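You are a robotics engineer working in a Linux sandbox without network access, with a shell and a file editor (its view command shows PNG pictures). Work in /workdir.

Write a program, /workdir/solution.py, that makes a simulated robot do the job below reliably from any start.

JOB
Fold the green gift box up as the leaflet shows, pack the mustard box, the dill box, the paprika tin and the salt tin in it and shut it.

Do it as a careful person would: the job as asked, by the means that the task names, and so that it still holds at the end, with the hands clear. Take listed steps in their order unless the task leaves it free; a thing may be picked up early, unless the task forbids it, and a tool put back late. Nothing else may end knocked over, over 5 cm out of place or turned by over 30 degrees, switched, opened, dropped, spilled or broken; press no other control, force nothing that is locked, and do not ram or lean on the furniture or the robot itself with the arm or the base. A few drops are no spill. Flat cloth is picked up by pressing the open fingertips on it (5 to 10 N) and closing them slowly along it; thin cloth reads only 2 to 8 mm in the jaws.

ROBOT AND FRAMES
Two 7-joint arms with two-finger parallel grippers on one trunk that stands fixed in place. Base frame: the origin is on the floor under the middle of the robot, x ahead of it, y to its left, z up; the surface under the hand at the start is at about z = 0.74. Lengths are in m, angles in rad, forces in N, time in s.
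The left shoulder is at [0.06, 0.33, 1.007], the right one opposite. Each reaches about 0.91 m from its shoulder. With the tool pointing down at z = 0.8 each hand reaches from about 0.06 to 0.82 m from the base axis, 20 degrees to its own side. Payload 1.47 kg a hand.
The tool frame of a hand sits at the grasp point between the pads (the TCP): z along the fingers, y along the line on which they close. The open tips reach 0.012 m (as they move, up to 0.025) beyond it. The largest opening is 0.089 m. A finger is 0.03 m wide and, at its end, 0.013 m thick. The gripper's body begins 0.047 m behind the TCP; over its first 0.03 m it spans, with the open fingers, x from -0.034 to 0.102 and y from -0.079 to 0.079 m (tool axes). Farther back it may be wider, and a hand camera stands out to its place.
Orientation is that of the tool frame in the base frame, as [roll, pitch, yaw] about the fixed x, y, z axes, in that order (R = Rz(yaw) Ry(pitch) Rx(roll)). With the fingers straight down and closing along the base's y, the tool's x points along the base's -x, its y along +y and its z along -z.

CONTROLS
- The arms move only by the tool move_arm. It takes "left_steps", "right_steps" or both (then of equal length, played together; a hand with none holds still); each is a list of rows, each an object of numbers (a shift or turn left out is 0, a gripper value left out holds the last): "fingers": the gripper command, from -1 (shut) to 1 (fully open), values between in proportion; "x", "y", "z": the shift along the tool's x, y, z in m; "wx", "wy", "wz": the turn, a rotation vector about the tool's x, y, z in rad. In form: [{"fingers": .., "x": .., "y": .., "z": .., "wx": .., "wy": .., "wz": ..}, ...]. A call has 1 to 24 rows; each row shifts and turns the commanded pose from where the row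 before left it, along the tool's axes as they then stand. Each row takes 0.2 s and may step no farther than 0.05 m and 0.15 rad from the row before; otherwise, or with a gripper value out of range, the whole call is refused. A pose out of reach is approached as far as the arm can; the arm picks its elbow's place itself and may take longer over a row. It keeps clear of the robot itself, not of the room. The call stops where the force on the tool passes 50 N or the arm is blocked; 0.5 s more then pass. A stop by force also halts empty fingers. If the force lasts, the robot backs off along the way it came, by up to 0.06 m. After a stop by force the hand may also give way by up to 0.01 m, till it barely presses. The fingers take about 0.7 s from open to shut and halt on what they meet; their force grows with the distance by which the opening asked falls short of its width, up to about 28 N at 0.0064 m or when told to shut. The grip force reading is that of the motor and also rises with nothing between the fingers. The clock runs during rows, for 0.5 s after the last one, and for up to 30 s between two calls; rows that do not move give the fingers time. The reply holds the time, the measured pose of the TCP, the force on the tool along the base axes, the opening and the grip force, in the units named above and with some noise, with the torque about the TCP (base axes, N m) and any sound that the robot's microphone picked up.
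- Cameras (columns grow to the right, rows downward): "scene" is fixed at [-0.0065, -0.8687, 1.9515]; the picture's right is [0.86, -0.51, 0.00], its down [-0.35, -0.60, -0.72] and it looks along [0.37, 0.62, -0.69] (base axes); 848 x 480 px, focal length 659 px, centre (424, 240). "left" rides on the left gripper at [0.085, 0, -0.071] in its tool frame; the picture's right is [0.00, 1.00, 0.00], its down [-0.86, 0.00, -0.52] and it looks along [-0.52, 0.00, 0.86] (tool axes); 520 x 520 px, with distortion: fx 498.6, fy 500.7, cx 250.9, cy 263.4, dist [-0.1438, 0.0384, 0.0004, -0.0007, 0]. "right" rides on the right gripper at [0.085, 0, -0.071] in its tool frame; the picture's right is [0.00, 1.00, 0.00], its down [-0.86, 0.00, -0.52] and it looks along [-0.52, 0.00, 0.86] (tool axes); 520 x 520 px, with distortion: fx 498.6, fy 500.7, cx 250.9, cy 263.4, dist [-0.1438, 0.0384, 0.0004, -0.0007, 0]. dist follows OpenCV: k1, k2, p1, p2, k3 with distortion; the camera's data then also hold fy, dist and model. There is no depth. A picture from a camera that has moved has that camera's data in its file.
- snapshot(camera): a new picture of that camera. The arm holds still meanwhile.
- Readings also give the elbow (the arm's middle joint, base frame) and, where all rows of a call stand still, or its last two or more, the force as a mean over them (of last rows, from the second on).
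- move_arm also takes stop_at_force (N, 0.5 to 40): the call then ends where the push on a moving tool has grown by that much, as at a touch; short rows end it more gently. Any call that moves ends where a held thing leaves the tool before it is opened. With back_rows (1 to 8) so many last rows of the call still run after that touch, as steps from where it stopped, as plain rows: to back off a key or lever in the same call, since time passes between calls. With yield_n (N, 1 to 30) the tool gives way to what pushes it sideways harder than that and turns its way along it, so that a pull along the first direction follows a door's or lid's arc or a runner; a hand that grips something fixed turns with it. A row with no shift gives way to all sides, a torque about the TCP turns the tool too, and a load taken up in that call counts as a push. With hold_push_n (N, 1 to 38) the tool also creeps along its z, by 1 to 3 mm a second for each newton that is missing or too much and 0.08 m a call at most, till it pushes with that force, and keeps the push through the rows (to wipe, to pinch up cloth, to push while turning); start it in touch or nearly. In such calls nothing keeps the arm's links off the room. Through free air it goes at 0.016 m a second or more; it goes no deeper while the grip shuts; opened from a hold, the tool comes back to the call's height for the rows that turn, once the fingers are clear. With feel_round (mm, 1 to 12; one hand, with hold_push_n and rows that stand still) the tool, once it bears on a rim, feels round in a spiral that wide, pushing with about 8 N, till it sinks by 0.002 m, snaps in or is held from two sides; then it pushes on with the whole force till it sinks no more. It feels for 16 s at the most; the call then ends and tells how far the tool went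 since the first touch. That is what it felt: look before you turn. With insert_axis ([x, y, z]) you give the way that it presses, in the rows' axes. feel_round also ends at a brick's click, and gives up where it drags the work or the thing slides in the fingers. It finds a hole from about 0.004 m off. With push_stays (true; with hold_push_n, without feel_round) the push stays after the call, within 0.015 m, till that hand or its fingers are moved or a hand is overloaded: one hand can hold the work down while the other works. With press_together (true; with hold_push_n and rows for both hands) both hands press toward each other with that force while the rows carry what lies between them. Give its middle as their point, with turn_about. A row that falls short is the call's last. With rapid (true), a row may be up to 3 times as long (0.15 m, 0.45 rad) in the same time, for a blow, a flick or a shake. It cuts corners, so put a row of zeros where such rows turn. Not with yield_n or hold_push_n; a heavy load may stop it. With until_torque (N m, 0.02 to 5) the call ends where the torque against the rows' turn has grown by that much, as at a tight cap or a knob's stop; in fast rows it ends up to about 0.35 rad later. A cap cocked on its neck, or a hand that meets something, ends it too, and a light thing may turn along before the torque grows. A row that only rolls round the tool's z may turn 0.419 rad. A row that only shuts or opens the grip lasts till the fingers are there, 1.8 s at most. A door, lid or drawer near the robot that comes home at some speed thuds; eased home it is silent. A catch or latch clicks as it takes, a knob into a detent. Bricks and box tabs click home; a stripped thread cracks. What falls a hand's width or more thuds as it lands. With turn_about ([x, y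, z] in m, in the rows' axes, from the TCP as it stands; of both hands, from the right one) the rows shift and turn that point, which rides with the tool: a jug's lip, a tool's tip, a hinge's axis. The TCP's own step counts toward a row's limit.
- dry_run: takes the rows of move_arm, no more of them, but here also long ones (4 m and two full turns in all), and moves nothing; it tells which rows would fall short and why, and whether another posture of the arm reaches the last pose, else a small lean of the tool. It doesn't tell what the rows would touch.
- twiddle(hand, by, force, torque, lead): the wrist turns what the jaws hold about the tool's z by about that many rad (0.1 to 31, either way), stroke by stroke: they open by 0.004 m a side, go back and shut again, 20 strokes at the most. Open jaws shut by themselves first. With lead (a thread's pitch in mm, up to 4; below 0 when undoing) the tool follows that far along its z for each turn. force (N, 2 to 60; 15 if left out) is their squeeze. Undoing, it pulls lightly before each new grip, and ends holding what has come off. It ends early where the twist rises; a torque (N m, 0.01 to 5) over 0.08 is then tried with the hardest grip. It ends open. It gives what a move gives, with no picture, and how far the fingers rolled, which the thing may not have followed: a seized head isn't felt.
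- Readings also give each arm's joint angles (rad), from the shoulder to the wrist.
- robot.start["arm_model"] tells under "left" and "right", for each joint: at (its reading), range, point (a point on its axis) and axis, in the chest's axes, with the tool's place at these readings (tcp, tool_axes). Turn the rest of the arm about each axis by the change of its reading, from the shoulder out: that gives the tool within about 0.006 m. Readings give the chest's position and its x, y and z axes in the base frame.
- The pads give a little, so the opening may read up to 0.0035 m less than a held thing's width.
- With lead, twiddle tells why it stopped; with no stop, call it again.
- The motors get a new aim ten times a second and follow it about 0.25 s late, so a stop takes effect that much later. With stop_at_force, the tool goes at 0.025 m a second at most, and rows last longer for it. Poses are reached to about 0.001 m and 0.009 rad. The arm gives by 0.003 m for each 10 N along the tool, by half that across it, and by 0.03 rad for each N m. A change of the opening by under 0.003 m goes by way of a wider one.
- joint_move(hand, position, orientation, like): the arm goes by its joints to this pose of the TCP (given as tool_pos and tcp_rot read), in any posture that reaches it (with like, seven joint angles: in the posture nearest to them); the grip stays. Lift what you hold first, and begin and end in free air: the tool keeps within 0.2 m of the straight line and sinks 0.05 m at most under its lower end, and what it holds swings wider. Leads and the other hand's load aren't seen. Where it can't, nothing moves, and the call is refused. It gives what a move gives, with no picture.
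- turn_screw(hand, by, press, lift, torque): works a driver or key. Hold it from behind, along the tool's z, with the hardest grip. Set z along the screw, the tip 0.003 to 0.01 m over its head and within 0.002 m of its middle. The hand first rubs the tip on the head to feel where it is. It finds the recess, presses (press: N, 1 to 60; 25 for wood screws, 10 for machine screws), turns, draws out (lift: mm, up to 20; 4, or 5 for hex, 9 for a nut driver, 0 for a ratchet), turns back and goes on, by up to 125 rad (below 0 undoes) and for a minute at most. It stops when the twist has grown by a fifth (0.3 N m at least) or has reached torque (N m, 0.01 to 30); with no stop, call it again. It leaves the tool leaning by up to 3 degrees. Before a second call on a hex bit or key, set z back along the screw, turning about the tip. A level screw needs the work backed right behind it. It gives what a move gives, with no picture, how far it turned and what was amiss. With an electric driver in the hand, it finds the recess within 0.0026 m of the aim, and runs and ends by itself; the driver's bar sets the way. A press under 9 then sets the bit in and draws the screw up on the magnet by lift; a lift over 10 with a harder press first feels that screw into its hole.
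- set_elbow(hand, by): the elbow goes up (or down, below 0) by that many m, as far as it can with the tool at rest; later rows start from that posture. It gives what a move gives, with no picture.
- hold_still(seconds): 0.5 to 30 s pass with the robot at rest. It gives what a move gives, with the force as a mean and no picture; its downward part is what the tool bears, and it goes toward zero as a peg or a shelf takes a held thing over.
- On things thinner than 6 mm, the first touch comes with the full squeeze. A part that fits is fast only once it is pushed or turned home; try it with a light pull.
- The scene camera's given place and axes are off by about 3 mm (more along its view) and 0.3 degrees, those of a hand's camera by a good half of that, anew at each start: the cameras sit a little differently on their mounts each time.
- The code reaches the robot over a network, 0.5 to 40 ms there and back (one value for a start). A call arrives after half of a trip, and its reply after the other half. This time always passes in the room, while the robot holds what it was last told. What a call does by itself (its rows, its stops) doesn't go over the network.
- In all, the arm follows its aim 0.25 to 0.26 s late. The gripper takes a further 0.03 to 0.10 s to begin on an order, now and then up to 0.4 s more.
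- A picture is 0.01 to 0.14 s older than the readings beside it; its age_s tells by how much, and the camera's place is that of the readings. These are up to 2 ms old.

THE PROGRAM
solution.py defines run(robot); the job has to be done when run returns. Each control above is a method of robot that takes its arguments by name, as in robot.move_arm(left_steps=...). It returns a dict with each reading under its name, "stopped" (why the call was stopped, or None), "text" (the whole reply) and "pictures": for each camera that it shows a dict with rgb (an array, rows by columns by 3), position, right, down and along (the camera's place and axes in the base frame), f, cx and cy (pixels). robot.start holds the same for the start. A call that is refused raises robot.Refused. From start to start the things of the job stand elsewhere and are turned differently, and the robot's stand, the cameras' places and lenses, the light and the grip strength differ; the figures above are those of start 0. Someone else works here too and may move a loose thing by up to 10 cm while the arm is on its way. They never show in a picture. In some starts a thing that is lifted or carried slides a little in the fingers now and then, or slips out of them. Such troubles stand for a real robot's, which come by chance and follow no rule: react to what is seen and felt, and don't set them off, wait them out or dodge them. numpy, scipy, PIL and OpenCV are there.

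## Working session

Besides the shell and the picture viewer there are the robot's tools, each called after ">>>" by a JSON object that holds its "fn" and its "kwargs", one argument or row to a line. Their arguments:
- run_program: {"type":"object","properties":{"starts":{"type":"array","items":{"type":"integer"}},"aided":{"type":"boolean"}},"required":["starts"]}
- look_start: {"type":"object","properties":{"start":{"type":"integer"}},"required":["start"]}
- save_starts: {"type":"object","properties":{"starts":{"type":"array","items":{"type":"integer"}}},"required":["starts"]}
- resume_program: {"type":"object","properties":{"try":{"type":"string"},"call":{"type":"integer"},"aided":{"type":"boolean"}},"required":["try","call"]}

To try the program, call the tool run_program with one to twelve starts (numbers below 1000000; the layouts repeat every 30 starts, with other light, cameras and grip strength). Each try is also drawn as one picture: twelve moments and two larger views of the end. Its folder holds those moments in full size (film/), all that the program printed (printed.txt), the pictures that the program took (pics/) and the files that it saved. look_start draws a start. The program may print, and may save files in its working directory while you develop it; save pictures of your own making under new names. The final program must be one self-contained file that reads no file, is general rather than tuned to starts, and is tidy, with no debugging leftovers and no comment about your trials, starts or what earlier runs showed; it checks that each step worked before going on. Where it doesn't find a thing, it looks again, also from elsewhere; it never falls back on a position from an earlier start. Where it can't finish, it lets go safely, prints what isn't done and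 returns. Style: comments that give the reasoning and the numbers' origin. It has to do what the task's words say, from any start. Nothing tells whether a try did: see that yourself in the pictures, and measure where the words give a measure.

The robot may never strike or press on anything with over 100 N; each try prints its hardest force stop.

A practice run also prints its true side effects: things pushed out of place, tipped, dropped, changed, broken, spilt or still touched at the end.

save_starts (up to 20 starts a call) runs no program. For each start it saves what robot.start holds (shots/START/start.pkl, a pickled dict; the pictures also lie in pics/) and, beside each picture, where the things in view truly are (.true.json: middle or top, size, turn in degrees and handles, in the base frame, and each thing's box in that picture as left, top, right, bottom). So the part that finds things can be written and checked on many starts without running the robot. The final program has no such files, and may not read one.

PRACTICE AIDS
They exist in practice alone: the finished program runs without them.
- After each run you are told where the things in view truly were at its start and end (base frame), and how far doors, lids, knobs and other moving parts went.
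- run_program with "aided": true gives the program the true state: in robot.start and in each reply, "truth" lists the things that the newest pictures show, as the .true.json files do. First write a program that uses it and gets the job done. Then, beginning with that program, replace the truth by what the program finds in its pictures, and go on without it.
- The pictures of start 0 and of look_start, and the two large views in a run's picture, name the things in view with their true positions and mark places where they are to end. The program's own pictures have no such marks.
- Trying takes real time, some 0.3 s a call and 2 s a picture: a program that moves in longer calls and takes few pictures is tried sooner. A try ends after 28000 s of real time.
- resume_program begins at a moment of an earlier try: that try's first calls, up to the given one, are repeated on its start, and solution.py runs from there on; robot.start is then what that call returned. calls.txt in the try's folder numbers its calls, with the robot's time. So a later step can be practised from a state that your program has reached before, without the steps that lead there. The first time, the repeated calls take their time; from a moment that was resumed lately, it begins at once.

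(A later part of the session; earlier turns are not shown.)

```bash
cd /workdir; sed -n 1,430p src/e_steps.py
```

```text
# ---------------------------------------------------------------------------
# The steps of the job.
#
# A crease springs back by 20 degrees at least, and keeps about 0.59 of the
# angle at which it has been held for a few seconds. Whatever is to stay upright
# by itself is therefore bent to 150 degrees or more.
# ---------------------------------------------------------------------------

PAD = 7.5           # thickness of a fingertip
FACE = 15.0         # half the width of a finger
HAND_AT = {-1: "left", 1: "right"}


def on_arc(radius, angle, outside=0.0):
    """(away from the box, up) from a crease, for a point of its flap, `outside` mm off the middle layer."""
    return radius * cos(angle) + outside * sin(angle), CARD / 2 + radius * sin(angle) - outside * cos(angle)


def holder_pose(box, u, v, towards, lean, camera=1):
    """Shut fingers standing on the floor with their lowest edge at (u, v), the wrist leaning away."""
    towards = unit([*towards, 0])
    return box.pose((u, v, CARD), leaning(towards, lean), camera * towards, 0, (camera * FACE, 0))


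class Flap:
    """Poses of fingers that work on a flap of the floor from outside, with their flat side."""

    def __init__(self, box, outwards, length, opening=0, along=0.0, camera=1):
        self.box, self.outwards, self.length, self.opening, self.camera = box, outwards, length, opening, camera
        self.crease = outwards * [HALF_U, HALF_V, 0] + along * np.cross(UP, outwards)
        self.inwards = box.R @ -outwards

    def finger(self, out, w, lean=0):
        """The fingers' leading edge `out` mm from the crease and w mm above the table."""
        return self.box.pose(self.crease + out * self.outwards + w * UP, leaning(self.outwards, lean),
                             -self.camera * self.outwards, self.opening, (self.camera * FACE, 0))

    def beside(self, w):
        return self.finger(self.length + 8, w)

    def on(self, radius, angle, lean=0):
        return self.finger(*on_arc(radius, angle, CARD / 2), lean)


class Step:
    """A step of the job, done chiefly by the hand on one side of the box (1: right, -1: left)."""

    yaws = (-90, -105, -75, -120, -60)      # headings of the box to choose from; at -90 its front faces the robot
    margin = 15                             # mm between card and tray
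    least = {}                              # the angles that these creases have at least once the step is done
    disturbed = ()                          # other creases that it may change
    tilt = 0                                # how far from the side they are looked at

    def __init__(self, scene, side):
        self.scene, self.arms, self.side = scene, scene.arms, side

    @property
    def hand(self):
        return HAND_AT[self.side]

    @property
    def box(self):
        return self.scene.box

    def paths(self, box):
        """(hand, poses): the farthest poses of each stretch of the work, by which a place for it is chosen."""
        raise NotImplementedError

    def act(self):
        raise NotImplementedError

    def done(self):
        self.scene.survey(self.hand, [*self.least, *self.disturbed], self.tilt)
        return all(self.box.folds.get(crease, 0) >= angle for crease, angle in self.least.items())

    def suits(self, box, strain, spare):
        """Whether the step can be done with the box there, with that many mm to spare."""
        return (box.x - self.scene.edge >= 60 + spare and self.scene.tray_gap(box) >= self.margin + spare
                and all(self.scene.effort(hand, poses) <= strain for hand, poses in self.paths(box)))

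    def expect(self, folds):
        self.scene.box = self.box.folded(folds)

    def pinch(self, hand):
        """Shuts the fingers on a single layer of card, which reads 3 mm."""
        if not 1.5 < self.arms.grip(hand, 0) < 8:
            raise Failed(f"the {hand} hand has missed the card")

    def floor_holder(self, box):
        """The other hand, standing on the half of the floor that is farther from this side."""
        return holder_pose(box, -50 * self.side, -12, (-self.side, -1), 20, -1)

    def hold_down(self, pose, force):
        hand = OTHER[self.hand]
        if hand not in self.arms.holding:
            self.scene.let_go()
            self.scene.reach(hand, shifted(pose, 2 * UP))
            self.arms.hold_down(hand, force)

    def press_down_to(self, goal, newtons):
        """The arm gives by up to 1 mm a newton: aims lower till the hand is at the goal's height."""
        arms, hand = self.arms, self.hand
        for _ in range(12):
            short = arms.pose(hand).p[2] - goal.p[2]
            if short < 2:
                break
            spare = newtons - arms.force(hand)[2]
            arms.move(hand, [shifted(arms.aim[hand], -UP * np.clip(0.5 * spare, 0, min(short, 4)))] * 3)
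        arms.wait(6)

    def find_edge(self, flap, newtons, twist=0):
        """Sets the fingertips on the table beside the flap's 3 mm edge and pushes on that edge."""
        arms, hand = self.arms, self.hand
        above, below = (swung(flap.beside(w), np.zeros(3), UP, twist) for w in (5, -6))
        arms.move(hand, [above], 15)
        if not arms.touch(hand, below):     # the flap juts out over the table's edge
            arms.move(hand, [shifted(arms.aim[hand], UP * (TABLE + 0.5 - arms.tip(hand)[2]))])
        arms.push(hand, [arms.aim[hand]] * 7, 3 * flap.inwards, in_touch=False)
        arms.push(hand, [arms.aim[hand]] * 5, newtons * flap.inwards)

    def get_under(self, flap, newtons):
        """Gets the open fingers under a flap that lies flat on the table.

        Friction lifts its edge, but a fingertip never gets lower on that edge than where it began.
        So one finger lifts the edge while the other stays low and then takes it over."""
        arms, hand, twist = self.arms, self.hand, 5
        self.find_edge(flap, newtons, twist)
        corner, tip = flap.opening / 2 + PAD, tip_length(flap.opening)
        first, second = vec(FACE, corner, tip), vec(FACE, -corner, tip - 13)
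        tilt = math.degrees(math.asin(13 / (2 * corner)))

        def push(path):
            arms.push(hand, path, newtons * flap.inwards)

        # The edge draws back by about 1.5 mm as it rises.
        push([shifted(swung(arms.aim[hand], first, -flap.inwards, tilt * share), share * (16 * UP + 1.5 * flap.inwards))
              for share in np.linspace(0, 1, 7)[1:]])
        level = swung(arms.aim[hand], first, UP, -twist)
        twisted = swung(level, second, UP, -twist)
        push([level, twisted, twisted] + [swung(twisted, second, flap.inwards, tilt * k / 3) for k in range(1, 4)])
        level = swung(arms.aim[hand], second, UP, twist)
        push([shifted(swung(level, second, np.cross(flap.inwards, UP), lean), lift * UP)
              for lift, lean in ((0, 0), (5, 8), (9, 16), (12, 24), (15, 32), (18, 40))])
        arms.move(hand, [flap.finger(flap.length - 18, 28, 48), flap.finger(flap.length - 30, 31, 55)], 6)


class RaiseFront(Step):
    """Done wherever the blank lies, for only a raised wall gives a good hold to slide it by."""

    name = "raise the front wall"
    least = {"front": 78}
    disturbed = (("front ear", -1), ("front ear", 1))
    sway = 70       # the robot places the elbows itself, up to this far from where they are planned

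    def suits(self, box, strain, spare):
        return True

    def plan(self):
        """The working hand's side, its flap while it lifts the wall and while it creases it, and the pose
        of the hand that holds the floor down behind the wall; or None.

        While the wall is lifted the hands are in line, or the blank would turn. For creasing they need more room."""
        box, scene = self.box, self.scene
        swept = [block for angle in (90, 120, 150) for block in card_blocks(box.folded({"front": angle}), ("front", *self.disturbed))]

        def rated(hand, poses):
            """The effort that the poses take, and the room."""
            chain, effort = self.arms.chains[hand], scene.effort(hand, poses)
            if effort > DOABLE:
                return math.inf, None
            return effort, np.vstack([chain.balls(q, 0, self.sway) for q in chain.follow(poses)])

        @functools.cache
        def working(hand, lift_u, crease_u, camera):
            lift, crease = (Flap(box, -V, WALL, 0, u, camera) for u in (lift_u, crease_u))
            return lift, crease, *rated(hand, [lift.beside(60), lift.beside(0), lift.on(46, 100), crease.finger(-62, 28)])

        @functools.cache
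        def holding(hand, u, azimuth, lean, camera):
            pose = holder_pose(box, u, 35, (cos(azimuth), sin(azimuth)), lean, camera)
            if gap_to_blocks(hand_balls(pose), swept) < 3:
                return pose, math.inf, None
            return pose, *rated(hand, [backed(pose, 50), pose])

        azimuths = (-30, -15, *range(0, 181, 30), 195, 210)
        stands = itertools.product((-75, -60, -40, 40, 60, 75), azimuths, (25, 32, 40, 50), (1, -1))
        best, least = None, math.inf
        works = list(itertools.product(OTHER, (-45, -25, 25, 45), (-40, 40), (-1, 1)))    # clear of the thumb notch
        for stand, (hand, lift_u, crease_u, camera) in itertools.product(sorted(stands, key=lambda stand: stand[2]), works):
            if abs(stand[0] - lift_u) > 50:
                continue
            lift, crease, effort, worker = working(hand, lift_u, crease_u, camera)
            cost = effort + stand[2] / 25 + abs(stand[0] - lift_u) / 100 + abs(stand[0] - crease_u) / 200
            if cost < least:
                pose, effort, holder = holding(OTHER[hand], *stand)
                uncrossed = SIDE_OF[hand] * (crease.finger(0, 0).p - backed(pose, 250).p)[1] > -40
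                if cost + effort < least and uncrossed and gap_between(worker, holder) > 10:
                    best, least = (-SIDE_OF[hand], lift, crease, pose), cost + effort
        return best

    def drag_nearer(self):
        """Presses the open fingers on the blank and drags it to where the farther shoulder is nearest."""
        scene, arms, box = self.scene, self.arms, self.box
        places = (box.at(box.x + x, box.y + y, box.yaw) for x, y in itertools.product(range(-90, 91, 10), repeat=2))
        places = sorted(places, key=lambda place: max(np.linalg.norm(place.origin - chain.shoulder) for chain in arms.chains.values()))
        goal = next((place for place in places if place.x > scene.edge + 70 and scene.tray_gap(place) > 15), box)
        way = goal.origin - box.origin
        poses = [box.pose((0, 20, CARD + 2), -UP, x, 70) for x in (U, V, -U, -V)]
        effort, hand, pose = min(((scene.effort(hand, [pose, shifted(pose, way)]), hand, pose) for hand in OTHER for pose in poses),
                                 key=lambda choice: choice[0])
        if effort == math.inf or goal is box:
            raise Failed("the hands cannot both get at the blank")
        scene.reach(hand, pose)
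        arms.push(hand, [arms.aim[hand]] * 6, -12 * UP)
        arms.push(hand, [shifted(arms.aim[hand], way * k / 12) for k in range(1, 13)], -12 * UP)
        scene.box = goal
        scene.withdraw(hand)
        scene.survey(hand)

    def lift_edge(self, flap, angles, newtons):
        """Takes the edge along its arc by friction, pushing it towards the crease all the while."""
        arms, hand = self.arms, self.hand

        def spoke(a):
            return flap.length * (UP * sin(a) - flap.inwards * cos(a))

        for a0, a1 in zip(angles, angles[1:]):
            path = [shifted(arms.aim[hand], spoke(a) - spoke(a0)) for a in np.linspace(a0, a1, 5)[1:]]
            arms.push(hand, path, -newtons * unit(spoke((a0 + a1) / 2)))
            if arms.force(hand) @ flap.inwards > -0.3 * newtons:
                raise Failed("the front wall's edge has slipped off the fingers")

    def act(self):
        self.scene.let_go()
        for _ in range(4):
            if plan := self.plan():
                break
            self.drag_nearer()
        else:
            raise Failed("the blank does not let itself be dragged into reach")
        self.side, flap, crease, holder = plan
        self.sway += 15     # a further try leaves the arms more room
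        arms, hand, angle = self.arms, self.hand, self.box.folds.get("front", 0)
        # The table's friction (0.45) alone would barely bear the push on the edge, so the holder pulls against it.
        self.hold_down(holder, -30 * UP - 6 * flap.inwards)
        self.scene.reach(hand, flap.beside(12))
        if angle < 6:
            # The first stroke leaves the edge 8 mm up, so that the second can begin from below it.
            self.find_edge(flap, 13)
            self.lift_edge(flap, (0, 12, 28), 13)
            arms.move(hand, [flap.finger(WALL + 3, 24)], 10)
        if angle < 30:
            arms.move(hand, [flap.finger(WALL + 4, 2.5)], 10)
            arms.push(hand, [arms.aim[hand]] * 5, 3 * flap.inwards, in_touch=False)
            arms.push(hand, [arms.aim[hand]] * 3, 9 * flap.inwards)
            self.lift_edge(flap, max(angle, 8) + vec(6, 22, 38), 9)
        arms.move(hand, [flap.finger(25, 36), flap.finger(0, 44), flap.on(46, 100), crease.on(48, 120), crease.on(50, 135)], 8)
        # Beyond 135 degrees the ears bear on the side flaps and have to bend: the tips press on the top edge.
        arms.move(hand, [crease.finger(-52, 38), crease.finger(-62, 28)], 6)
        self.press_down_to(crease.finger(-62, 33), 22)
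        arms.move(hand, [crease.finger(-62, 50), crease.finger(-56, 70), crease.finger(-30, 110)], 12)
        self.expect({"front": 87, **dict.fromkeys(self.disturbed, -16)})
        self.scene.busy.discard(hand)
        self.scene.let_go()


class LiftBack(Step):
    """Back wall, lid and tuck flap come up in one piece, as their creases are still stiff."""

    name = "lift the back wall"
    yaws = (0, 15, -15, 30, -30)    # the hand leans far out over the tuck flap, which it can only do at its own side
    least = {"back": 25}

    def flap(self, box):
        return Flap(box, V, TUCK_V - HALF_V, 46)

    def holder(self, box):
        return holder_pose(box, 0, -5, (0, -1), 25)

    def paths(self, box):
        flap = self.flap(box)
        return [("right", [self.holder(box)]),
                ("left", [flap.beside(0), flap.on(195, 8, 55), flap.on(195, 95, 55), flap.on(260, 38, 55)])]

    def suits(self, box, strain, spare):
        return self.flap(box).beside(0).p[0] > self.scene.edge + 35 and super().suits(box, strain, spare)    # both tips on the table

    def act(self):
        arms, flap = self.arms, self.flap(self.box)
        self.hold_down(self.holder(self.box), -22 * UP)
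        self.scene.reach("left", flap.beside(12))
        self.get_under(flap, 5)
        arms.move("left", [flap.on(195, a, 55) for a in range(15, 96, 10)], 25)
        arms.move("left", [flap.on(200, a, 55) for a in (80, 65, 50, 38)] + [flap.on(260, 38, 55)], 35)
        self.expect({"back": 40})
        self.scene.busy.discard("left")
        self.scene.let_go()


class CreaseBack(Step):
    """The hand takes the lid and folds the back wall far forward with it. The lid is kept upright
    meanwhile, so it leans back afterwards and leaves the box open."""

    name = "crease the back wall"
    yaws = LiftBack.yaws
    drift = 26              # the box is drawn forward this far, or wall and lid would lock against each other
    margin = 15 + drift
    least = {"back": 80}
    disturbed = ("lid", ("back ear", -1), ("back ear", 1))
    tilt = 30

    def grip(self, box, wall, lid, ahead=0, opening=0):
        """The fingers over the tuck flap and on to the lid, for these slopes of back wall and lid."""
        out, w = on_arc(WALL, wall)
        along = vec(0, cos(lid), sin(lid))
        # The gripper's body begins 47 mm behind the TCP; it stays 4 mm off the tuck's edge.
        point = vec(0, HALF_V + out - ahead, w) + along * (LID + TUCK - 43)
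        return Pose(box.to_base(point), box.R @ axes(-along, U), opening)

    def paths(self, box):
        return [("left", [backed(self.grip(box, 40, 40), 70), self.grip(box, 125, 130, 24), self.grip(box, 158, 90, 26)])]

    def act(self):
        arms, box, wall = self.arms, self.box, self.box.folds["back"]
        lid = wall + box.folds.get("lid", 0)

        def walk(*way):
            arms.move("left", [self.grip(box, *place) for place in way], 15, holding=True)

        self.scene.reach("left", self.grip(box, wall, lid, opening=70), 70)
        self.pinch("left")
        walk(*np.linspace((wall, lid), (90, 90), 5)[1:])
        walk((102, 108, 12), (115, 122, 20), (125, 130, 24), (129, 122, 26))
        # From 135 degrees on the ears have to bend. The lid must be upright by then, or the push would drive the box away.
        walk((129, 105, 26), (130, 90, 26), (144, 90, 26), (158, 90, 26))
        self.scene.box = box.at(*box.to_base(-self.drift * V)[:2], box.yaw)
        self.press_down_to(shifted(self.grip(box, 159, 90, 26), -4 * UP), 32)
        walk(*((wall, lid, self.drift) for wall, lid in ((148, 95), (135, 95), (120, 90), (105, 82), (94, 72))))
        arms.grip("left", 89)
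        self.scene.withdraw("left")
        self.scene.box = box.at(*box.to_base(-14 * V)[:2], box.yaw)
        self.expect({"back": 92, "lid": -32, ("back ear", -1): -42, ("back ear", 1): -42})

    def done(self):
        # The ears show best how far the wall has been bent: 161 degrees leave them at -42, and 144 at -5.
        return super().done() and self.box.folds["back ear", -1] + self.box.folds["back ear", 1] < -40


class FoldEars(Step):
    """The hand comes from the side. One finger sweeps the ear in and on towards its wall, while the
    other backs that wall from outside."""

    def __init__(self, scene, side):
        super().__init__(scene, side)
        self.name = f"fold in the {self.hand} ears"
        self.least = {("front ear", side): 55, ("back ear", side): 55}

    def pose(self, box, end, u, inside, opening=38):
        """Astride the plane of the front (end -1) or back wall (end 1), the inner pad `inside` mm within it."""
        v = end * (HALF_V - inside + opening / 2)
        return box.pose((self.side * u, v, 22), leaning(self.side * U, 62), UP, opening)

    def paths(self, box):
        poses = [backed(self.pose(box, -1, 124, -58), 45), self.pose(box, -1, 70, 28),
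                 backed(self.pose(box, 1, 124, -58), 45), self.pose(box, 1, 70, 28)]
        return [(OTHER[self.hand], [self.floor_holder(box)]), (self.hand, poses)]

    def act(self):
        arms, hand = self.arms, self.hand
        self.hold_down(self.floor_holder(self.box), -22 * UP)
        for end, wall in ((-1, "front"), (1, "back")):
            def way(*places):
                return [self.pose(self.box, end, *place) for place in places]

            start = self.pose(self.box, end, 124, -58)
            if hand in self.scene.busy:
                arms.move(hand, [backed(start, 45), start], 30)
            else:
                self.scene.reach(hand, start, 45)
            arms.move(hand, way((124, -42), (132, -28), (138, -12), (138, 10), (128, 24), (112, 30),
                                (95, 30), (70, 28), (70, 23, 29), (70, 17.5, 19)), 8)
            arms.wait(2.5)
            arms.move(hand, way((112, 17.5, 19)), 12)
            self.expect({(wall + " ear", self.side): 87})
            # That has dragged the wall outwards, where the ear's corner would block the side wall: it is nudged back.
            arms.move(hand, way((115, -25, 19), (85, -25, 19), (85, -12, 19)), 15)
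            arms.move(hand, way((85, -6, 19)) * 3, 3)
            arms.move(hand, way((85, -20, 19)) + [backed(self.pose(self.box, end, 124, -20, 19), 45)], 20)
        self.scene.busy.discard(hand)


class LiftSide(Step):
    def __init__(self, scene, side):
        super().__init__(scene, side)
        self.name = f"lift the {self.hand} side wall"
        self.least = {("outer", side): 30}

    def flap(self, box):
        return Flap(box, self.side * U, FLAP_U + 3 - HALF_U, 46)      # its tabs stand out by 3 mm

    def paths(self, box):
        flap = self.flap(box)
        return [(OTHER[self.hand], [self.floor_holder(box)]),
                (self.hand, [flap.beside(0), flap.on(100, 15, 55), flap.on(100, 94, 55), flap.on(160, 38, 55)])]

    def act(self):
        arms, hand, flap = self.arms, self.hand, self.flap(self.box)
        self.hold_down(self.floor_holder(self.box), -22 * UP)
        self.scene.reach(hand, flap.beside(12))
        self.get_under(flap, 5)
        arms.move(hand, [flap.on(100, a, 55) for a in (25, 38, 50, 62, 74, 85, 94)], 12)
        arms.move(hand, [flap.on(100, a, 55) for a in (75, 55, 38)] + [flap.on(160, 38, 55)], 25)
        self.expect({("outer", self.side): 50})
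        self.scene.busy.discard(hand)


class RollSide(Step):
    """One finger pushes the flap over the ears and down inside, while the other backs the outer
    wall; then they pinch the two walls together and the tabs click into the floor."""

    def __init__(self, scene, side):
        super().__init__(scene, side)
        self.name = f"roll the {self.hand} side wall over the ears"
        self.outer, self.strip, self.inner = ((name, side) for name in ("outer", "strip", "inner"))
        self.least, self.disturbed = {self.outer: 80}, (self.inner,)
        self.clicked = False

    def pose(self, box, u, w, lean=20, opening=56):
```

```bash
cd /workdir; sed -n 430,810p src/e_steps.py; cat src/f_job.py
```

```text
    def pose(self, box, u, w, lean=20, opening=56):
        """Astride the side wall, with the edge of the inner pad at (u, w); v keeps the camera off the lid."""
        across = self.side * U * cos(lean) - UP * sin(lean)
        return box.pose(vec(self.side * u, -22, w) + across * opening / 2, leaning(self.side * U, lean), V, opening)

    def paths(self, box):
        poses = [backed(self.pose(box, 222, 55), 60), self.pose(box, 48, 58, 17, 59), self.pose(box, 90, 27, -2, 11),
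                 self.pose(box, 93, 110, 0, 0)]
        return [(OTHER[self.hand], [self.floor_holder(box)]), (self.hand, poses)]

    def follow(self, places, speed):
        poses = [self.pose(self.box, *place) for place in places]
        # The fingers answer a row sooner than the arm does.
        openings = [None] + [pose.opening for pose in poses]
        self.arms.move(self.hand, [pose._replace(opening=opening) for pose, opening in zip(poses + poses[-1:], openings)], speed)

    def roll(self):
        hand, box = self.hand, self.box
        if box.folds.get(self.inner, 0) < 40:
            self.scene.reach(hand, self.pose(box, 222, 55), 60)
            self.follow([(160, 85), (108, 88), (72, 92)], 10)
            self.follow([(54, 80), (48, 65, 20, 62)], 10)
        else:       # it has been rolled before and has sprung back, curled
            self.scene.reach(hand, self.pose(box, 110, 100, 45, 89), 60)
            self.follow([(60, 103, 45, 89), (45, 85, 30, 75), (48, 65, 20, 62)], 10)
        # The inner pad follows the inner wall's arc, as a finger that slid along it would curl.
        self.follow([(48, 58, 17, 59), (49, 51, 14, 55), (52, 43, 10, 51)], 15)
        self.follow([(57, 35, 7, 46), (63, 29, 3, 40)], 15)
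        self.arms.wait(4)       # the wall's top takes a set here; its spring helps the tabs into their slots
        self.follow([(70, 24, 0, 33), (76, 22, -1, 27), (82, 24, -1, 21)], 15)

    def act(self):
        arms, hand, clicks = self.arms, self.hand, self.arms.clicks
        self.hold_down(self.floor_holder(self.box), -22 * UP)
        self.roll()
        self.expect({self.outer: 90, self.strip: 81, self.inner: 98})
        for _ in range(3):
            if arms.clicks == clicks:
                # The tabs are over their slots only while the three layers (10 mm) lie close together.
                # The pinch is then eased, so that the pads can slide down and drag the inner wall along.
                self.follow([(86, 28, 0, 16), (89, 32, 0, 12)], 15)
                arms.grip(hand, 0)
                arms.grip(hand, 8)
                arms.touch(hand, shifted(arms.aim[hand], -15 * UP), 24)
                arms.grip(hand, 16)
        arms.grip(hand, 50)
        self.scene.withdraw(hand, 70)
        if arms.clicks == clicks:       # tabs that are only just in their slots go home with a push on the wall's top
            self.scene.reach(hand, self.pose(self.box, 94, 70, 0, 0), 30)
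            arms.touch(hand, self.pose(self.box, 94, 57, 0, 0), 15)
            self.scene.withdraw(hand)
        self.clicked |= arms.clicks > clicks

    def done(self):
        standing = super().done()
        if standing:
            self.expect({"front": 89, "back": 91, self.inner: 98})      # the ears now hold those walls upright
        elif self.box.folds.get(self.inner, 0) > 40:
            self.expect({self.strip: 50, self.inner: 65})       # green on green, so only its curl is seen, not how much
        else:
            self.expect({self.strip: 0})
        return standing and self.clicked


class Pack(Step):
    """The lid's wings will reach down along both sides, so the spices go in the middle: the two
    boxes side by side, and a tin on each."""

    # (lean, way of the camera in the box). With the camera towards the lid, the hand has to lean away from it.
    HOLDS = ((18, 1), (0, -1), (-12, -1), (28, 1))

    def __init__(self, scene, spice, side):
        super().__init__(scene, 1)
        self.name, self.spice_name, self.spice = f"pack the {spice}", spice, SPICES[spice]
        self.slot = vec(33 * side, 2, CARD + SPICE_HEIGHT * (2 if self.spice.round else 1))     # of its top
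        # Down at the floor, the outer finger's knuckle clears the side wall only if the hand tilts inwards.
        self.inwards = 0 if self.spice.round else -12 * side
        self.in_box = False

    @property
    def top(self):
        return TABLE + self.slot[2] if self.in_box else SPICE_TOP

    def grip(self, top, heading, lean, opening, depth=13):
        """The fingers astride the spice with the camera towards the heading, their lowest corner that deep below
        its top. They lean about the line on which they close, so the pads lie flat all the same."""
        x = vec(cos(heading), sin(heading), 0)
        R = axes(leaning(-x, lean), x)
        tip = top + UP * (FACE * abs(sin(lean)) - depth)
        return Pose(tip - R[:, 2] * tip_length(min(opening, self.spice.width)), R, opening)

    def set_down(self, box, lean, camera):
        # The full squeeze comes 6.4 mm short of the width. Fingers told to shut would flick a spice that slips out.
        pose = self.grip(box.to_base(self.slot), box.yaw + 90 * camera, lean, self.spice.width)
        middle = box.to_base(self.slot - UP * SPICE_HEIGHT / 2)
        return swung(pose, pose.R.T @ (middle - pose.p), box.R @ V, self.inwards)._replace(opening=self.spice.width - 9)

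    def paths(self, box):
        pose = self.set_down(box, *self.HOLDS[0])
        return [("right", [pose, shifted(pose, 85 * UP), self.grip(box.to_base((-60, 0, 100)), box.yaw + 90, 18, 46)])]

    def gap(self, balls):
        """How far the balls keep from the tray's rim, the other spices and the box's walls."""
        scene = self.scene
        spices = [Block(vec(x, y, TABLE), turn(UP, yaw), vec(*SPICES[name].outline.max(0), SPICE_TOP - TABLE))
                  for name, (x, y, yaw) in scene.spices.items() if name != self.spice_name]
        return min(gap_between(balls, scene.rim()), gap_to_blocks(balls, spices + card_blocks(self.box, list(PANELS)[1:])))

    def plan(self, place, opening, depth=13):
        """The easiest way to a spice at that place by which it could be put down level: (pose, lean, camera) or None."""
        chain, blocks = self.arms.chains["right"], card_blocks(self.box, list(PANELS)[1:]) + self.scene.obstacles()[:1]
        tips = [(x, s * (opening / 2 + 6), tip_length(opening) - 6) for x in (-9, 9) for s in (-1, 1)]
        ways = []
        for lean, camera in self.HOLDS:
            effort = self.scene.effort("right", [self.set_down(self.box, lean, camera)])
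            for heading in range(0, 360, 20) if self.spice.round else (place[2], place[2] + 180):
                pose = self.grip(vec(*place[:2], self.top), heading, lean, opening, depth)
                gap = min(self.gap(np.c_[tips @ pose.R.T + pose.p, [6] * 4]), gap_to_blocks(hand_balls(pose), blocks))
                q = chain.solve(pose) if gap > -3 and effort < math.inf else None
                if q is not None:
                    ways.append((effort + chain.strain(q) + 0.1 * max(0, 6 - gap) + 0.01 * abs(lean), pose, lean, camera))
        return min(ways, key=lambda way: way[0])[1:] if ways else None

    def free_place(self, place):
        """The nearest place at which the spice lies free and can be taken."""
        along = vec(cos(place[2]), sin(place[2]), 0) * (self.spice.outline[:, 0].max() - self.spice.width / 2)
        for distance, angle in itertools.product((18, 30, 42), range(0, 360, 30)):
            goal = place + distance * vec(cos(angle), sin(angle), 0)
            body = np.array([(*(goal + s * along)[:2], TABLE + 8, self.spice.width / 2) for s in (-1, 1)])
            if self.gap(body) > 3 and self.plan(goal, self.spice.width + 30):
                return goal
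        raise Failed(f"the {self.spice_name} cannot be got at")

    def drag(self, place, goal):
        """Moves the spice with the fingertips pressed lightly on its top."""
        scene, arms, way = self.scene, self.arms, self.plan(place, 12, 0)
        if way is None:
            raise Failed(f"the {self.spice_name} cannot be got at")
        scene.go("right", shifted(way[0], 60 * UP))
        scene.busy.add("right")
        arms.move("right", [shifted(way[0], 6 * UP)], 20)
        arms.push("right", [arms.aim["right"]] * 8, -3 * UP)
        angle = 0 if self.spice.round else wrap(2 * (goal[2] - place[2])) / 2
        end = swung(shifted(arms.aim["right"], (goal - place) * [1, 1, 0]), vec(0, 0, tip_length(12)), UP, angle)
        arms.push("right", [between_poses(arms.aim["right"], end, k / 12) for k in range(1, 13)], -3 * UP)
        self.rise()

    def rise(self):
        self.arms.move("right", [shifted(self.arms.aim["right"], by * UP) for by in (20, 85)], 20)
        self.scene.busy.discard("right")

    def take(self):
        """Ends with the spice in the fingers. Returns the lean and the way of the camera."""
        scene, arms, name = self.scene, self.arms, self.spice_name
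        for _ in range(5):
            if name not in scene.spices:
                self.in_box = False
                scene.find_spices([name], arms.tip("right")[:2])
            thought = scene.spices.pop(name)
            way = self.plan(thought, self.spice.width + 18)
            if way is None:
                self.drag(thought, self.free_place(thought))
                continue
            pose, lean, camera = way
            scene.go("right", backed(pose, 65))
            # A last look from close by, as the spice may have been moved meanwhile.
            seen = search_spice(scene.picture("right"), self.spice, self.top, thought, 25)
            if seen is not None:
                angle = 0 if self.spice.round else wrap(2 * (seen[2] - thought[2])) / 2
                if np.linalg.norm((seen - thought)[:2]) < 8 and abs(angle) < 8:
                    break
                scene.spices[name] = seen
        else:
            raise Failed(f"the {name} does not stay where it was seen")
        pose = swung(shifted(pose, (seen - thought) * [1, 1, 0]), vec(0, 0, tip_length(self.spice.width)), UP, angle)
        scene.busy.add("right")
        arms.move("right", [backed(pose, 30)], 25)
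        if arms.touch("right", pose, 6):    # the fingers have met something on their way down
            arms.move("right", [backed(arms.aim["right"], 3)])
        if abs(arms.grip("right", self.spice.width - 9) - self.spice.width) > 4:
            raise Failed(f"the {name} is not in the fingers")
        return lean, camera

    def act(self):
        scene, arms, box = self.scene, self.arms, self.box
        scene.let_go()
        if self.in_box and not self.spice.round:    # down there the fingers have no room round it
            self.drag(scene.spices[self.spice_name], vec(*box.to_base(self.slot)[:2], box.yaw + 90))
            return
        pose = self.set_down(self.box, *self.take())
        taken_at = arms.aim["right"]._replace(opening=pose.opening)
        # It is carried with its foot just 15 mm above the walls, so that it would not fall far,
        # and comes in over the right wall, past the lid's wing.
        lifted, above = shifted(taken_at, 75 * UP), shifted(pose, UP * (97 - self.slot[2]))
        beside = shifted(above, box.R @ U * (200 - self.slot[0]))
        arms.move("right", [lifted], 20, holding=True)
        scene.go("right", beside, holding=True)
        arms.move("right", [above], 30, holding=True)
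        if box_moved(scene.picture("right"), box):
            scene.go("right", lifted, holding=True)
            self.put_down(taken_at)
            raise Failed("the box is no longer where it was")
        self.put_down(pose)

    def put_down(self, pose):
        arms = self.arms
        arms.move("right", [shifted(pose, 12 * UP)], 20, holding=True)
        arms.touch("right", shifted(pose, -6 * UP))
        arms.grip("right", self.spice.width + 9)
        self.rise()

    def done(self):
        """Within 9 mm of its slot, a spice leaves room for the wing and the next finger, and bears a tin."""
        scene, picture = self.scene, self.scene.survey("right")
        seen = search_spice(picture, self.spice, TABLE + self.slot[2], self.box.origin, 90)
        self.in_box = seen is not None and all(np.abs(self.box.from_base(seen)[:2]) < (HALF_U, HALF_V))
        if not self.in_box:
            return False
        askew = not self.spice.round and abs(cos(seen[2] - self.box.yaw)) > sin(12)
        if askew or np.abs(self.box.from_base(seen) - self.slot - 2 * V)[:2].max() > 9:
            scene.spices[self.spice_name] = seen
            return False
        scene.spices.pop(self.spice_name, None)
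        return True


def on_lid(slope, along, inside=0.0, tuck=None):
    """A point `along` the lid from its hinge or, with the tuck flap's angle, along that from its crease."""
    point = vec(0, HALF_V, CARD / 2 + WALL)
    if tuck is not None:
        point, slope = on_lid(slope, LID), slope + tuck
    return point + along * vec(0, cos(slope), sin(slope)) + inside * vec(0, -sin(slope), cos(slope))


class BendLidFlaps(Step):
    """The box is too light to be worked against, so one hand always holds the lid while the other bends."""

    name = "bend the lid's wings and tuck flap"
    yaws = (-90, -97, -83)
    least = {("wing", -1): 80, ("wing", 1): 80, "tuck": 40}
    disturbed = ("lid",)
    tilt = 30

    def at_wing(self, box, side, slope, past, inside, opening, height=66, tilt=15):
        """The hand comes from the side, astride the lid's plane, its tips `past` mm beyond the wing's
        crease; the inner pad is `inside` mm before that plane."""
        along = vec(0, cos(slope), sin(slope))
        point = on_lid(slope, height, inside - opening / 2) + side * U * (WING_U + past)
        return box.pose(point, -side * U * cos(tilt) - along * sin(tilt), -along, opening)

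    def over_wing(self, box, slope):
        """The right hand's hold across the wing while that is still flat. It has to reach well on to the lid,
        or the box would swing about the crease; the palm (71 mm behind the tips) only allows that from above."""
        return self.at_wing(box, 1, slope, -27, 0, 0, 95, 25)

    def at_tuck(self, box, angle, off=0):
        """Shut fingers behind the tuck flap of the upright lid."""
        point = on_lid(90, 42, -CARD / 2 - off, angle) - 15 * U
        return box.pose(point, leaning(-V, 0.7 * max(0, angle - 70)), V, 0, (-FACE, 0))

    def paths(self, box):
        right = [backed(self.over_wing(box, 55), 90), self.at_wing(box, 1, 90, -25, 28, 38),
                 self.at_wing(box, 1, 130, -25, 5, 7), backed(self.at_wing(box, 1, 103, -25, 62, 89), 110)]
        left = [backed(self.at_wing(box, -1, 90, 38, -22, 38), 40), self.at_wing(box, -1, 90, -25, 28, 38)]
        return [("right", right), ("left", left), ("left", [backed(self.at_tuck(box, 0, 12), 50), self.at_tuck(box, 110)])]

    def suits(self, box, strain, spare):
        # Afterwards the tuck flap overhangs the front wall, by which the box is slid; and it may drift by some 6 mm.
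        drifted = box.at(box.x + 6, box.y, box.yaw)
        return super().suits(box, strain, spare) and ShutLid(self.scene, -1).suits(drifted, strain, spare)

    def fold_wing(self, side):
        """Ends with wing and lid pinched together, so that this hand now holds the lid."""
        hand = HAND_AT[side]
        way = [(40, -22, 38), (40, 8, 38), (30, 22, 38), (15, 29, 38), (0, 30, 38), (-25, 28, 38), (-25, 23, 29),
               (-25, 17.5, 19), (-25, 9.5, 11)]
        poses = [self.at_wing(self.box, side, 90, *place) for place in way]
        self.scene.reach(hand, poses[0], 40)
        self.arms.move(hand, poses[1:], 8)
        self.arms.move(hand, [self.holding_lid(side, 90)] * 2)
        if not 4.5 < self.arms.opening(hand) < 10:      # two layers read 6 to 8 mm
            raise Failed(f"the {hand} wing has not been folded onto the lid")
        self.expect({("wing", side): 172})

    def holding_lid(self, side, slope):
        return self.at_wing(self.box, side, slope, -25, 5, 7)._replace(opening=0)

    def leave_lid(self, side, slope):
        """Only the inner finger opens, and far enough for the wing to spring back past it."""
        hand = HAND_AT[side]
        self.arms.move(hand, [self.at_wing(self.box, side, slope, -25, inside, opening)
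                              for inside, opening in ((16, 20), (32, 42), (48, 66), (62, 89))], 20)
        self.expect({("wing", side): 104})
        self.scene.withdraw(hand, 110)

    def act(self):
        scene, arms, box = self.scene, self.arms, self.box
        wall = box.folds["back"]
        slope = wall + box.folds["lid"]
        scene.reach("right", self.over_wing(box, slope)._replace(opening=60), 90)
        self.pinch("right")
        arms.move("right", [self.over_wing(box, a) for a in np.linspace(slope, 90, 5)], 15, holding=True)
        self.expect({"lid": 90 - wall})
        self.fold_wing(-1)
        arms.grip("right", 38)
        scene.withdraw("right", 95)
        self.fold_wing(1)
        self.leave_lid(-1, 90)
        # The tuck flap is bent no further than needed: its spring against the front wall keeps the lid shut.
        scene.reach("left", self.at_tuck(box, 0, 12))
        arms.move("left", [self.at_tuck(box, a) for a in range(0, 111, 10)], 10)
        arms.wait(4)
        arms.move("left", [self.at_tuck(box, a) for a in (90, 70, 50, 35)], 20)
        self.expect({"tuck": 60})
        scene.withdraw("left", 90)
        scene.park("left")
        # A bow forward takes the backward set out of the lid's hinge.
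        arms.move("right", [self.holding_lid(1, a) for a in range(90, 131, 10)], 15, holding=True)
        arms.wait(4)
        arms.move("right", [self.holding_lid(1, a) for a in (120, 110, 103)], 15, holding=True)
        self.expect({"lid": 97 - wall})
        self.leave_lid(1, 103)


class ShutLid(Step):
    """The front finger curls the tuck flap in behind the front wall while the back finger takes
    the lid down. The other hand stands behind the box, which would else slide away."""

    name = "shut the lid"
    yaws = BendLidFlaps.yaws
    least = {"lid": 84, "tuck": 80, ("wing", -1): 80, ("wing", 1): 80}
    tilt = 30
    along = 0       # both hands work this far to the right of the middle, where that is easier to reach

    def backstop(self, box, off=0):
        towards = U * cos(25) + V * sin(25)
        return box.pose((self.along, HALF_V + 2 + off, 40), leaning(towards, 45), np.cross(UP, towards), 0, (-FACE, 0))

    def astride(self, box, point, lean, opening, finger):
        """The fingers close along v and lean to the front; the edge of the front (-1) or back (1) pad is at the point."""
        across = V * cos(lean) + UP * sin(lean)
        return box.pose(point + self.along * U - finger * across * opening / 2, leaning(-V, lean), -U, opening)

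    def on_tuck(self, box, slope, tuck, lean, off=0):
        """The front pad's edge on the tuck flap. From a slope of about 128 on, the back pad's edge bears on the lid."""
        span = 44
        along = span * sin(lean + 180 - slope) / sin(tuck) - CARD / 2 * sin(tuck / 2) / cos(tuck / 2)
        return self.astride(box, on_lid(slope, min(along, 34), -CARD / 2 - off, tuck), lean, span, -1)

    def on_top(self, box, slope, lean=0, opening=89):
        return self.astride(box, on_lid(slope, 62, -CARD / 2), lean, opening, 1)

    def paths(self, box):
        poses = [backed(self.on_tuck(box, 97, 60, 0, 12), 50), self.on_tuck(box, 158, 113, 20), self.on_top(box, 180)]
        return [(OTHER[self.hand], [backed(self.backstop(box, 8), 50), self.backstop(box)]), (self.hand, poses)]

    def suits(self, box, strain, spare):
        for most, self.along in itertools.product(sorted({EASY, strain}), (0, 30, 55)):
            if super().suits(box, most, spare):
                return True
        return False

    def act(self):
        scene, arms, box, hand, other = self.scene, self.arms, self.box, self.hand, OTHER[self.hand]
        slope, tuck = box.folds["back"] + box.folds["lid"], box.folds["tuck"]
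        scene.reach(other, self.backstop(box, 8))
        arms.move(other, [self.backstop(box)])
        scene.reach(hand, self.on_tuck(box, slope, tuck, 0, 12))
        # The tuck flap's tip passes the front wall's top at a slope of 150, 16 mm inside it, and is 30 mm down at 169.
        way = ((100, 63, 0), (120, 78, 0), (128, 87, 2), (135, 97, 6), (141, 107, 10), (146, 116, 14), (150, 120, 17),
               (154, 118, 19), (158, 113, 20), (162, 108, 18), (166, 104, 13), (169, 101, 8))
        arms.move(hand, [self.on_tuck(box, max(a, slope + 3), b, lean) for a, b, lean in way], 7)
        arms.move(hand, [self.on_top(box, *place) for place in ((169, 8, 56), (170, 4, 72), (171,), (175,))], 8)
        arms.touch(hand, self.on_top(box, 184), 6)
        self.expect({"lid": 90, "tuck": 89, ("wing", -1): 103, ("wing", 1): 103})
        scene.withdraw(hand, 80)
        arms.move(other, [self.backstop(box, 8), backed(self.backstop(box, 8), 50)])
        scene.busy.discard(other)


# ---------------------------------------------------------------------------
# The job: each step is given a place where both hands can do it, is done, is
# checked, and is tried again if need be.
# ---------------------------------------------------------------------------

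def best_place(scene, steps):
    """The box at the place that suits the first step, and as many as may be of those after it."""
    def suited(box):
        return len(list(itertools.takewhile(lambda step: step.suits(box, EASY, 10), steps)))

    # The box stays near the table's edge and in the middle between the arms, as far as the tray allows.
    yaws = steps[0].yaws
    places = sorted(itertools.product((95, 75), range(60, 400, 20), yaws),
                    key=lambda place: abs(place[1] - 140) + 6 * abs(place[2] - yaws[0]) - 2 * place[0])
    boxes = [scene.box.at(scene.edge + x, y, scene.box.yaw + wrap(yaw - scene.box.yaw)) for x, y, yaw in places]
    best, most = None, 0
    for box in boxes:
        count = suited(box)
        if count > most:
            best, most = box, count
        if most == len(steps):
            break
    best = best or next((box for box in boxes if steps[0].suits(box, DOABLE, 5)), None)
    if best is None:
        raise Failed("there is no place on the table where the hands can do it")
    return best


def way_round_tray(scene, goal):
    """The box at short intervals on its way to the goal. It is turned as far to the left of the goal as needed."""
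    least = min(12, scene.tray_gap(scene.box) - 1)
    for y in np.arange(goal.y, 460, 20):
        way = [scene.box]
        for place in (vec(goal.x, y, scene.box.yaw), vec(goal.x, y, goal.yaw), vec(goal.x, goal.y, goal.yaw)):
            start = vec(way[-1].x, way[-1].y, way[-1].yaw)
            n = math.ceil(max(abs(place[2] - start[2]) / 6, np.linalg.norm((place - start)[:2]) / 20))
            way += [goal.at(*between) for between in np.linspace(start, place, n + 1)[1:]]
        if min(map(scene.tray_gap, way)) >= least:
            return way
    raise Failed("there is no way for the box past the tray")


def slide_box(scene, steps):
    """Takes the box by its front wall and slides it to a place that suits the next steps."""
    def grips(camera):
        return [box.pose((0, -HALF_V, 30), -UP, camera * U, 0) for box in way]

    scene.let_go()
    way = way_round_tray(scene, best_place(scene, steps))
    effort, hand, camera = min((scene.effort(hand, grips(camera)), hand, camera) for hand in OTHER for camera in (-1, 1))
    if effort == math.inf:
        raise Failed("neither hand can slide the box to its place")
    scene.reach(hand, grips(camera)[0]._replace(opening=45), 60)
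    steps[0].pinch(hand)
    scene.arms.move(hand, grips(camera), holding=True)
    scene.box = way[-1]
    scene.arms.grip(hand, 45)
    scene.withdraw(hand)
    scene.survey(hand)


def carry_out(scene, steps):
    """Does the first of the steps."""
    step, trouble = steps[0], None
    for _ in range(4):
        try:
            if not step.suits(scene.box, DOABLE, 0):
                slide_box(scene, steps)
                if not step.suits(scene.box, DOABLE, 0):
                    raise Failed("the box has not come to lie where it was to")
            step.act()
            trouble = Failed("it did not come out as it should")
        except Failed as failure:
            trouble = failure
            scene.let_go()
        if step.done():
            return
    raise trouble


def run(robot):
    scene = Scene(robot)
    steps = [RaiseFront(scene, 1), LiftBack(scene, -1), CreaseBack(scene, -1), FoldEars(scene, -1), FoldEars(scene, 1),
             LiftSide(scene, 1), RollSide(scene, 1), LiftSide(scene, -1), RollSide(scene, -1),
             *(Pack(scene, name, side) for name, side in zip(SPICES, (-1, 1, 1, -1))),
             BendLidFlaps(scene, 1), ShutLid(scene, -1)]
    try:
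        scene.find_blank()
        scene.find_tray()
        while steps:
            carry_out(scene, steps)
            steps.pop(0)
        print("The box is folded, packed and shut.")
    except (Failed, robot.Refused) as trouble:
        print(f"Stopped, as {trouble}. Not done: {', '.join(step.name for step in steps)}.")
    try:
        scene.let_go()
        for hand in OTHER:
            scene.park(hand)
    except (Failed, robot.Refused) as trouble:
        print(f"The hands are not quite out of the way, as {trouble}.")
```

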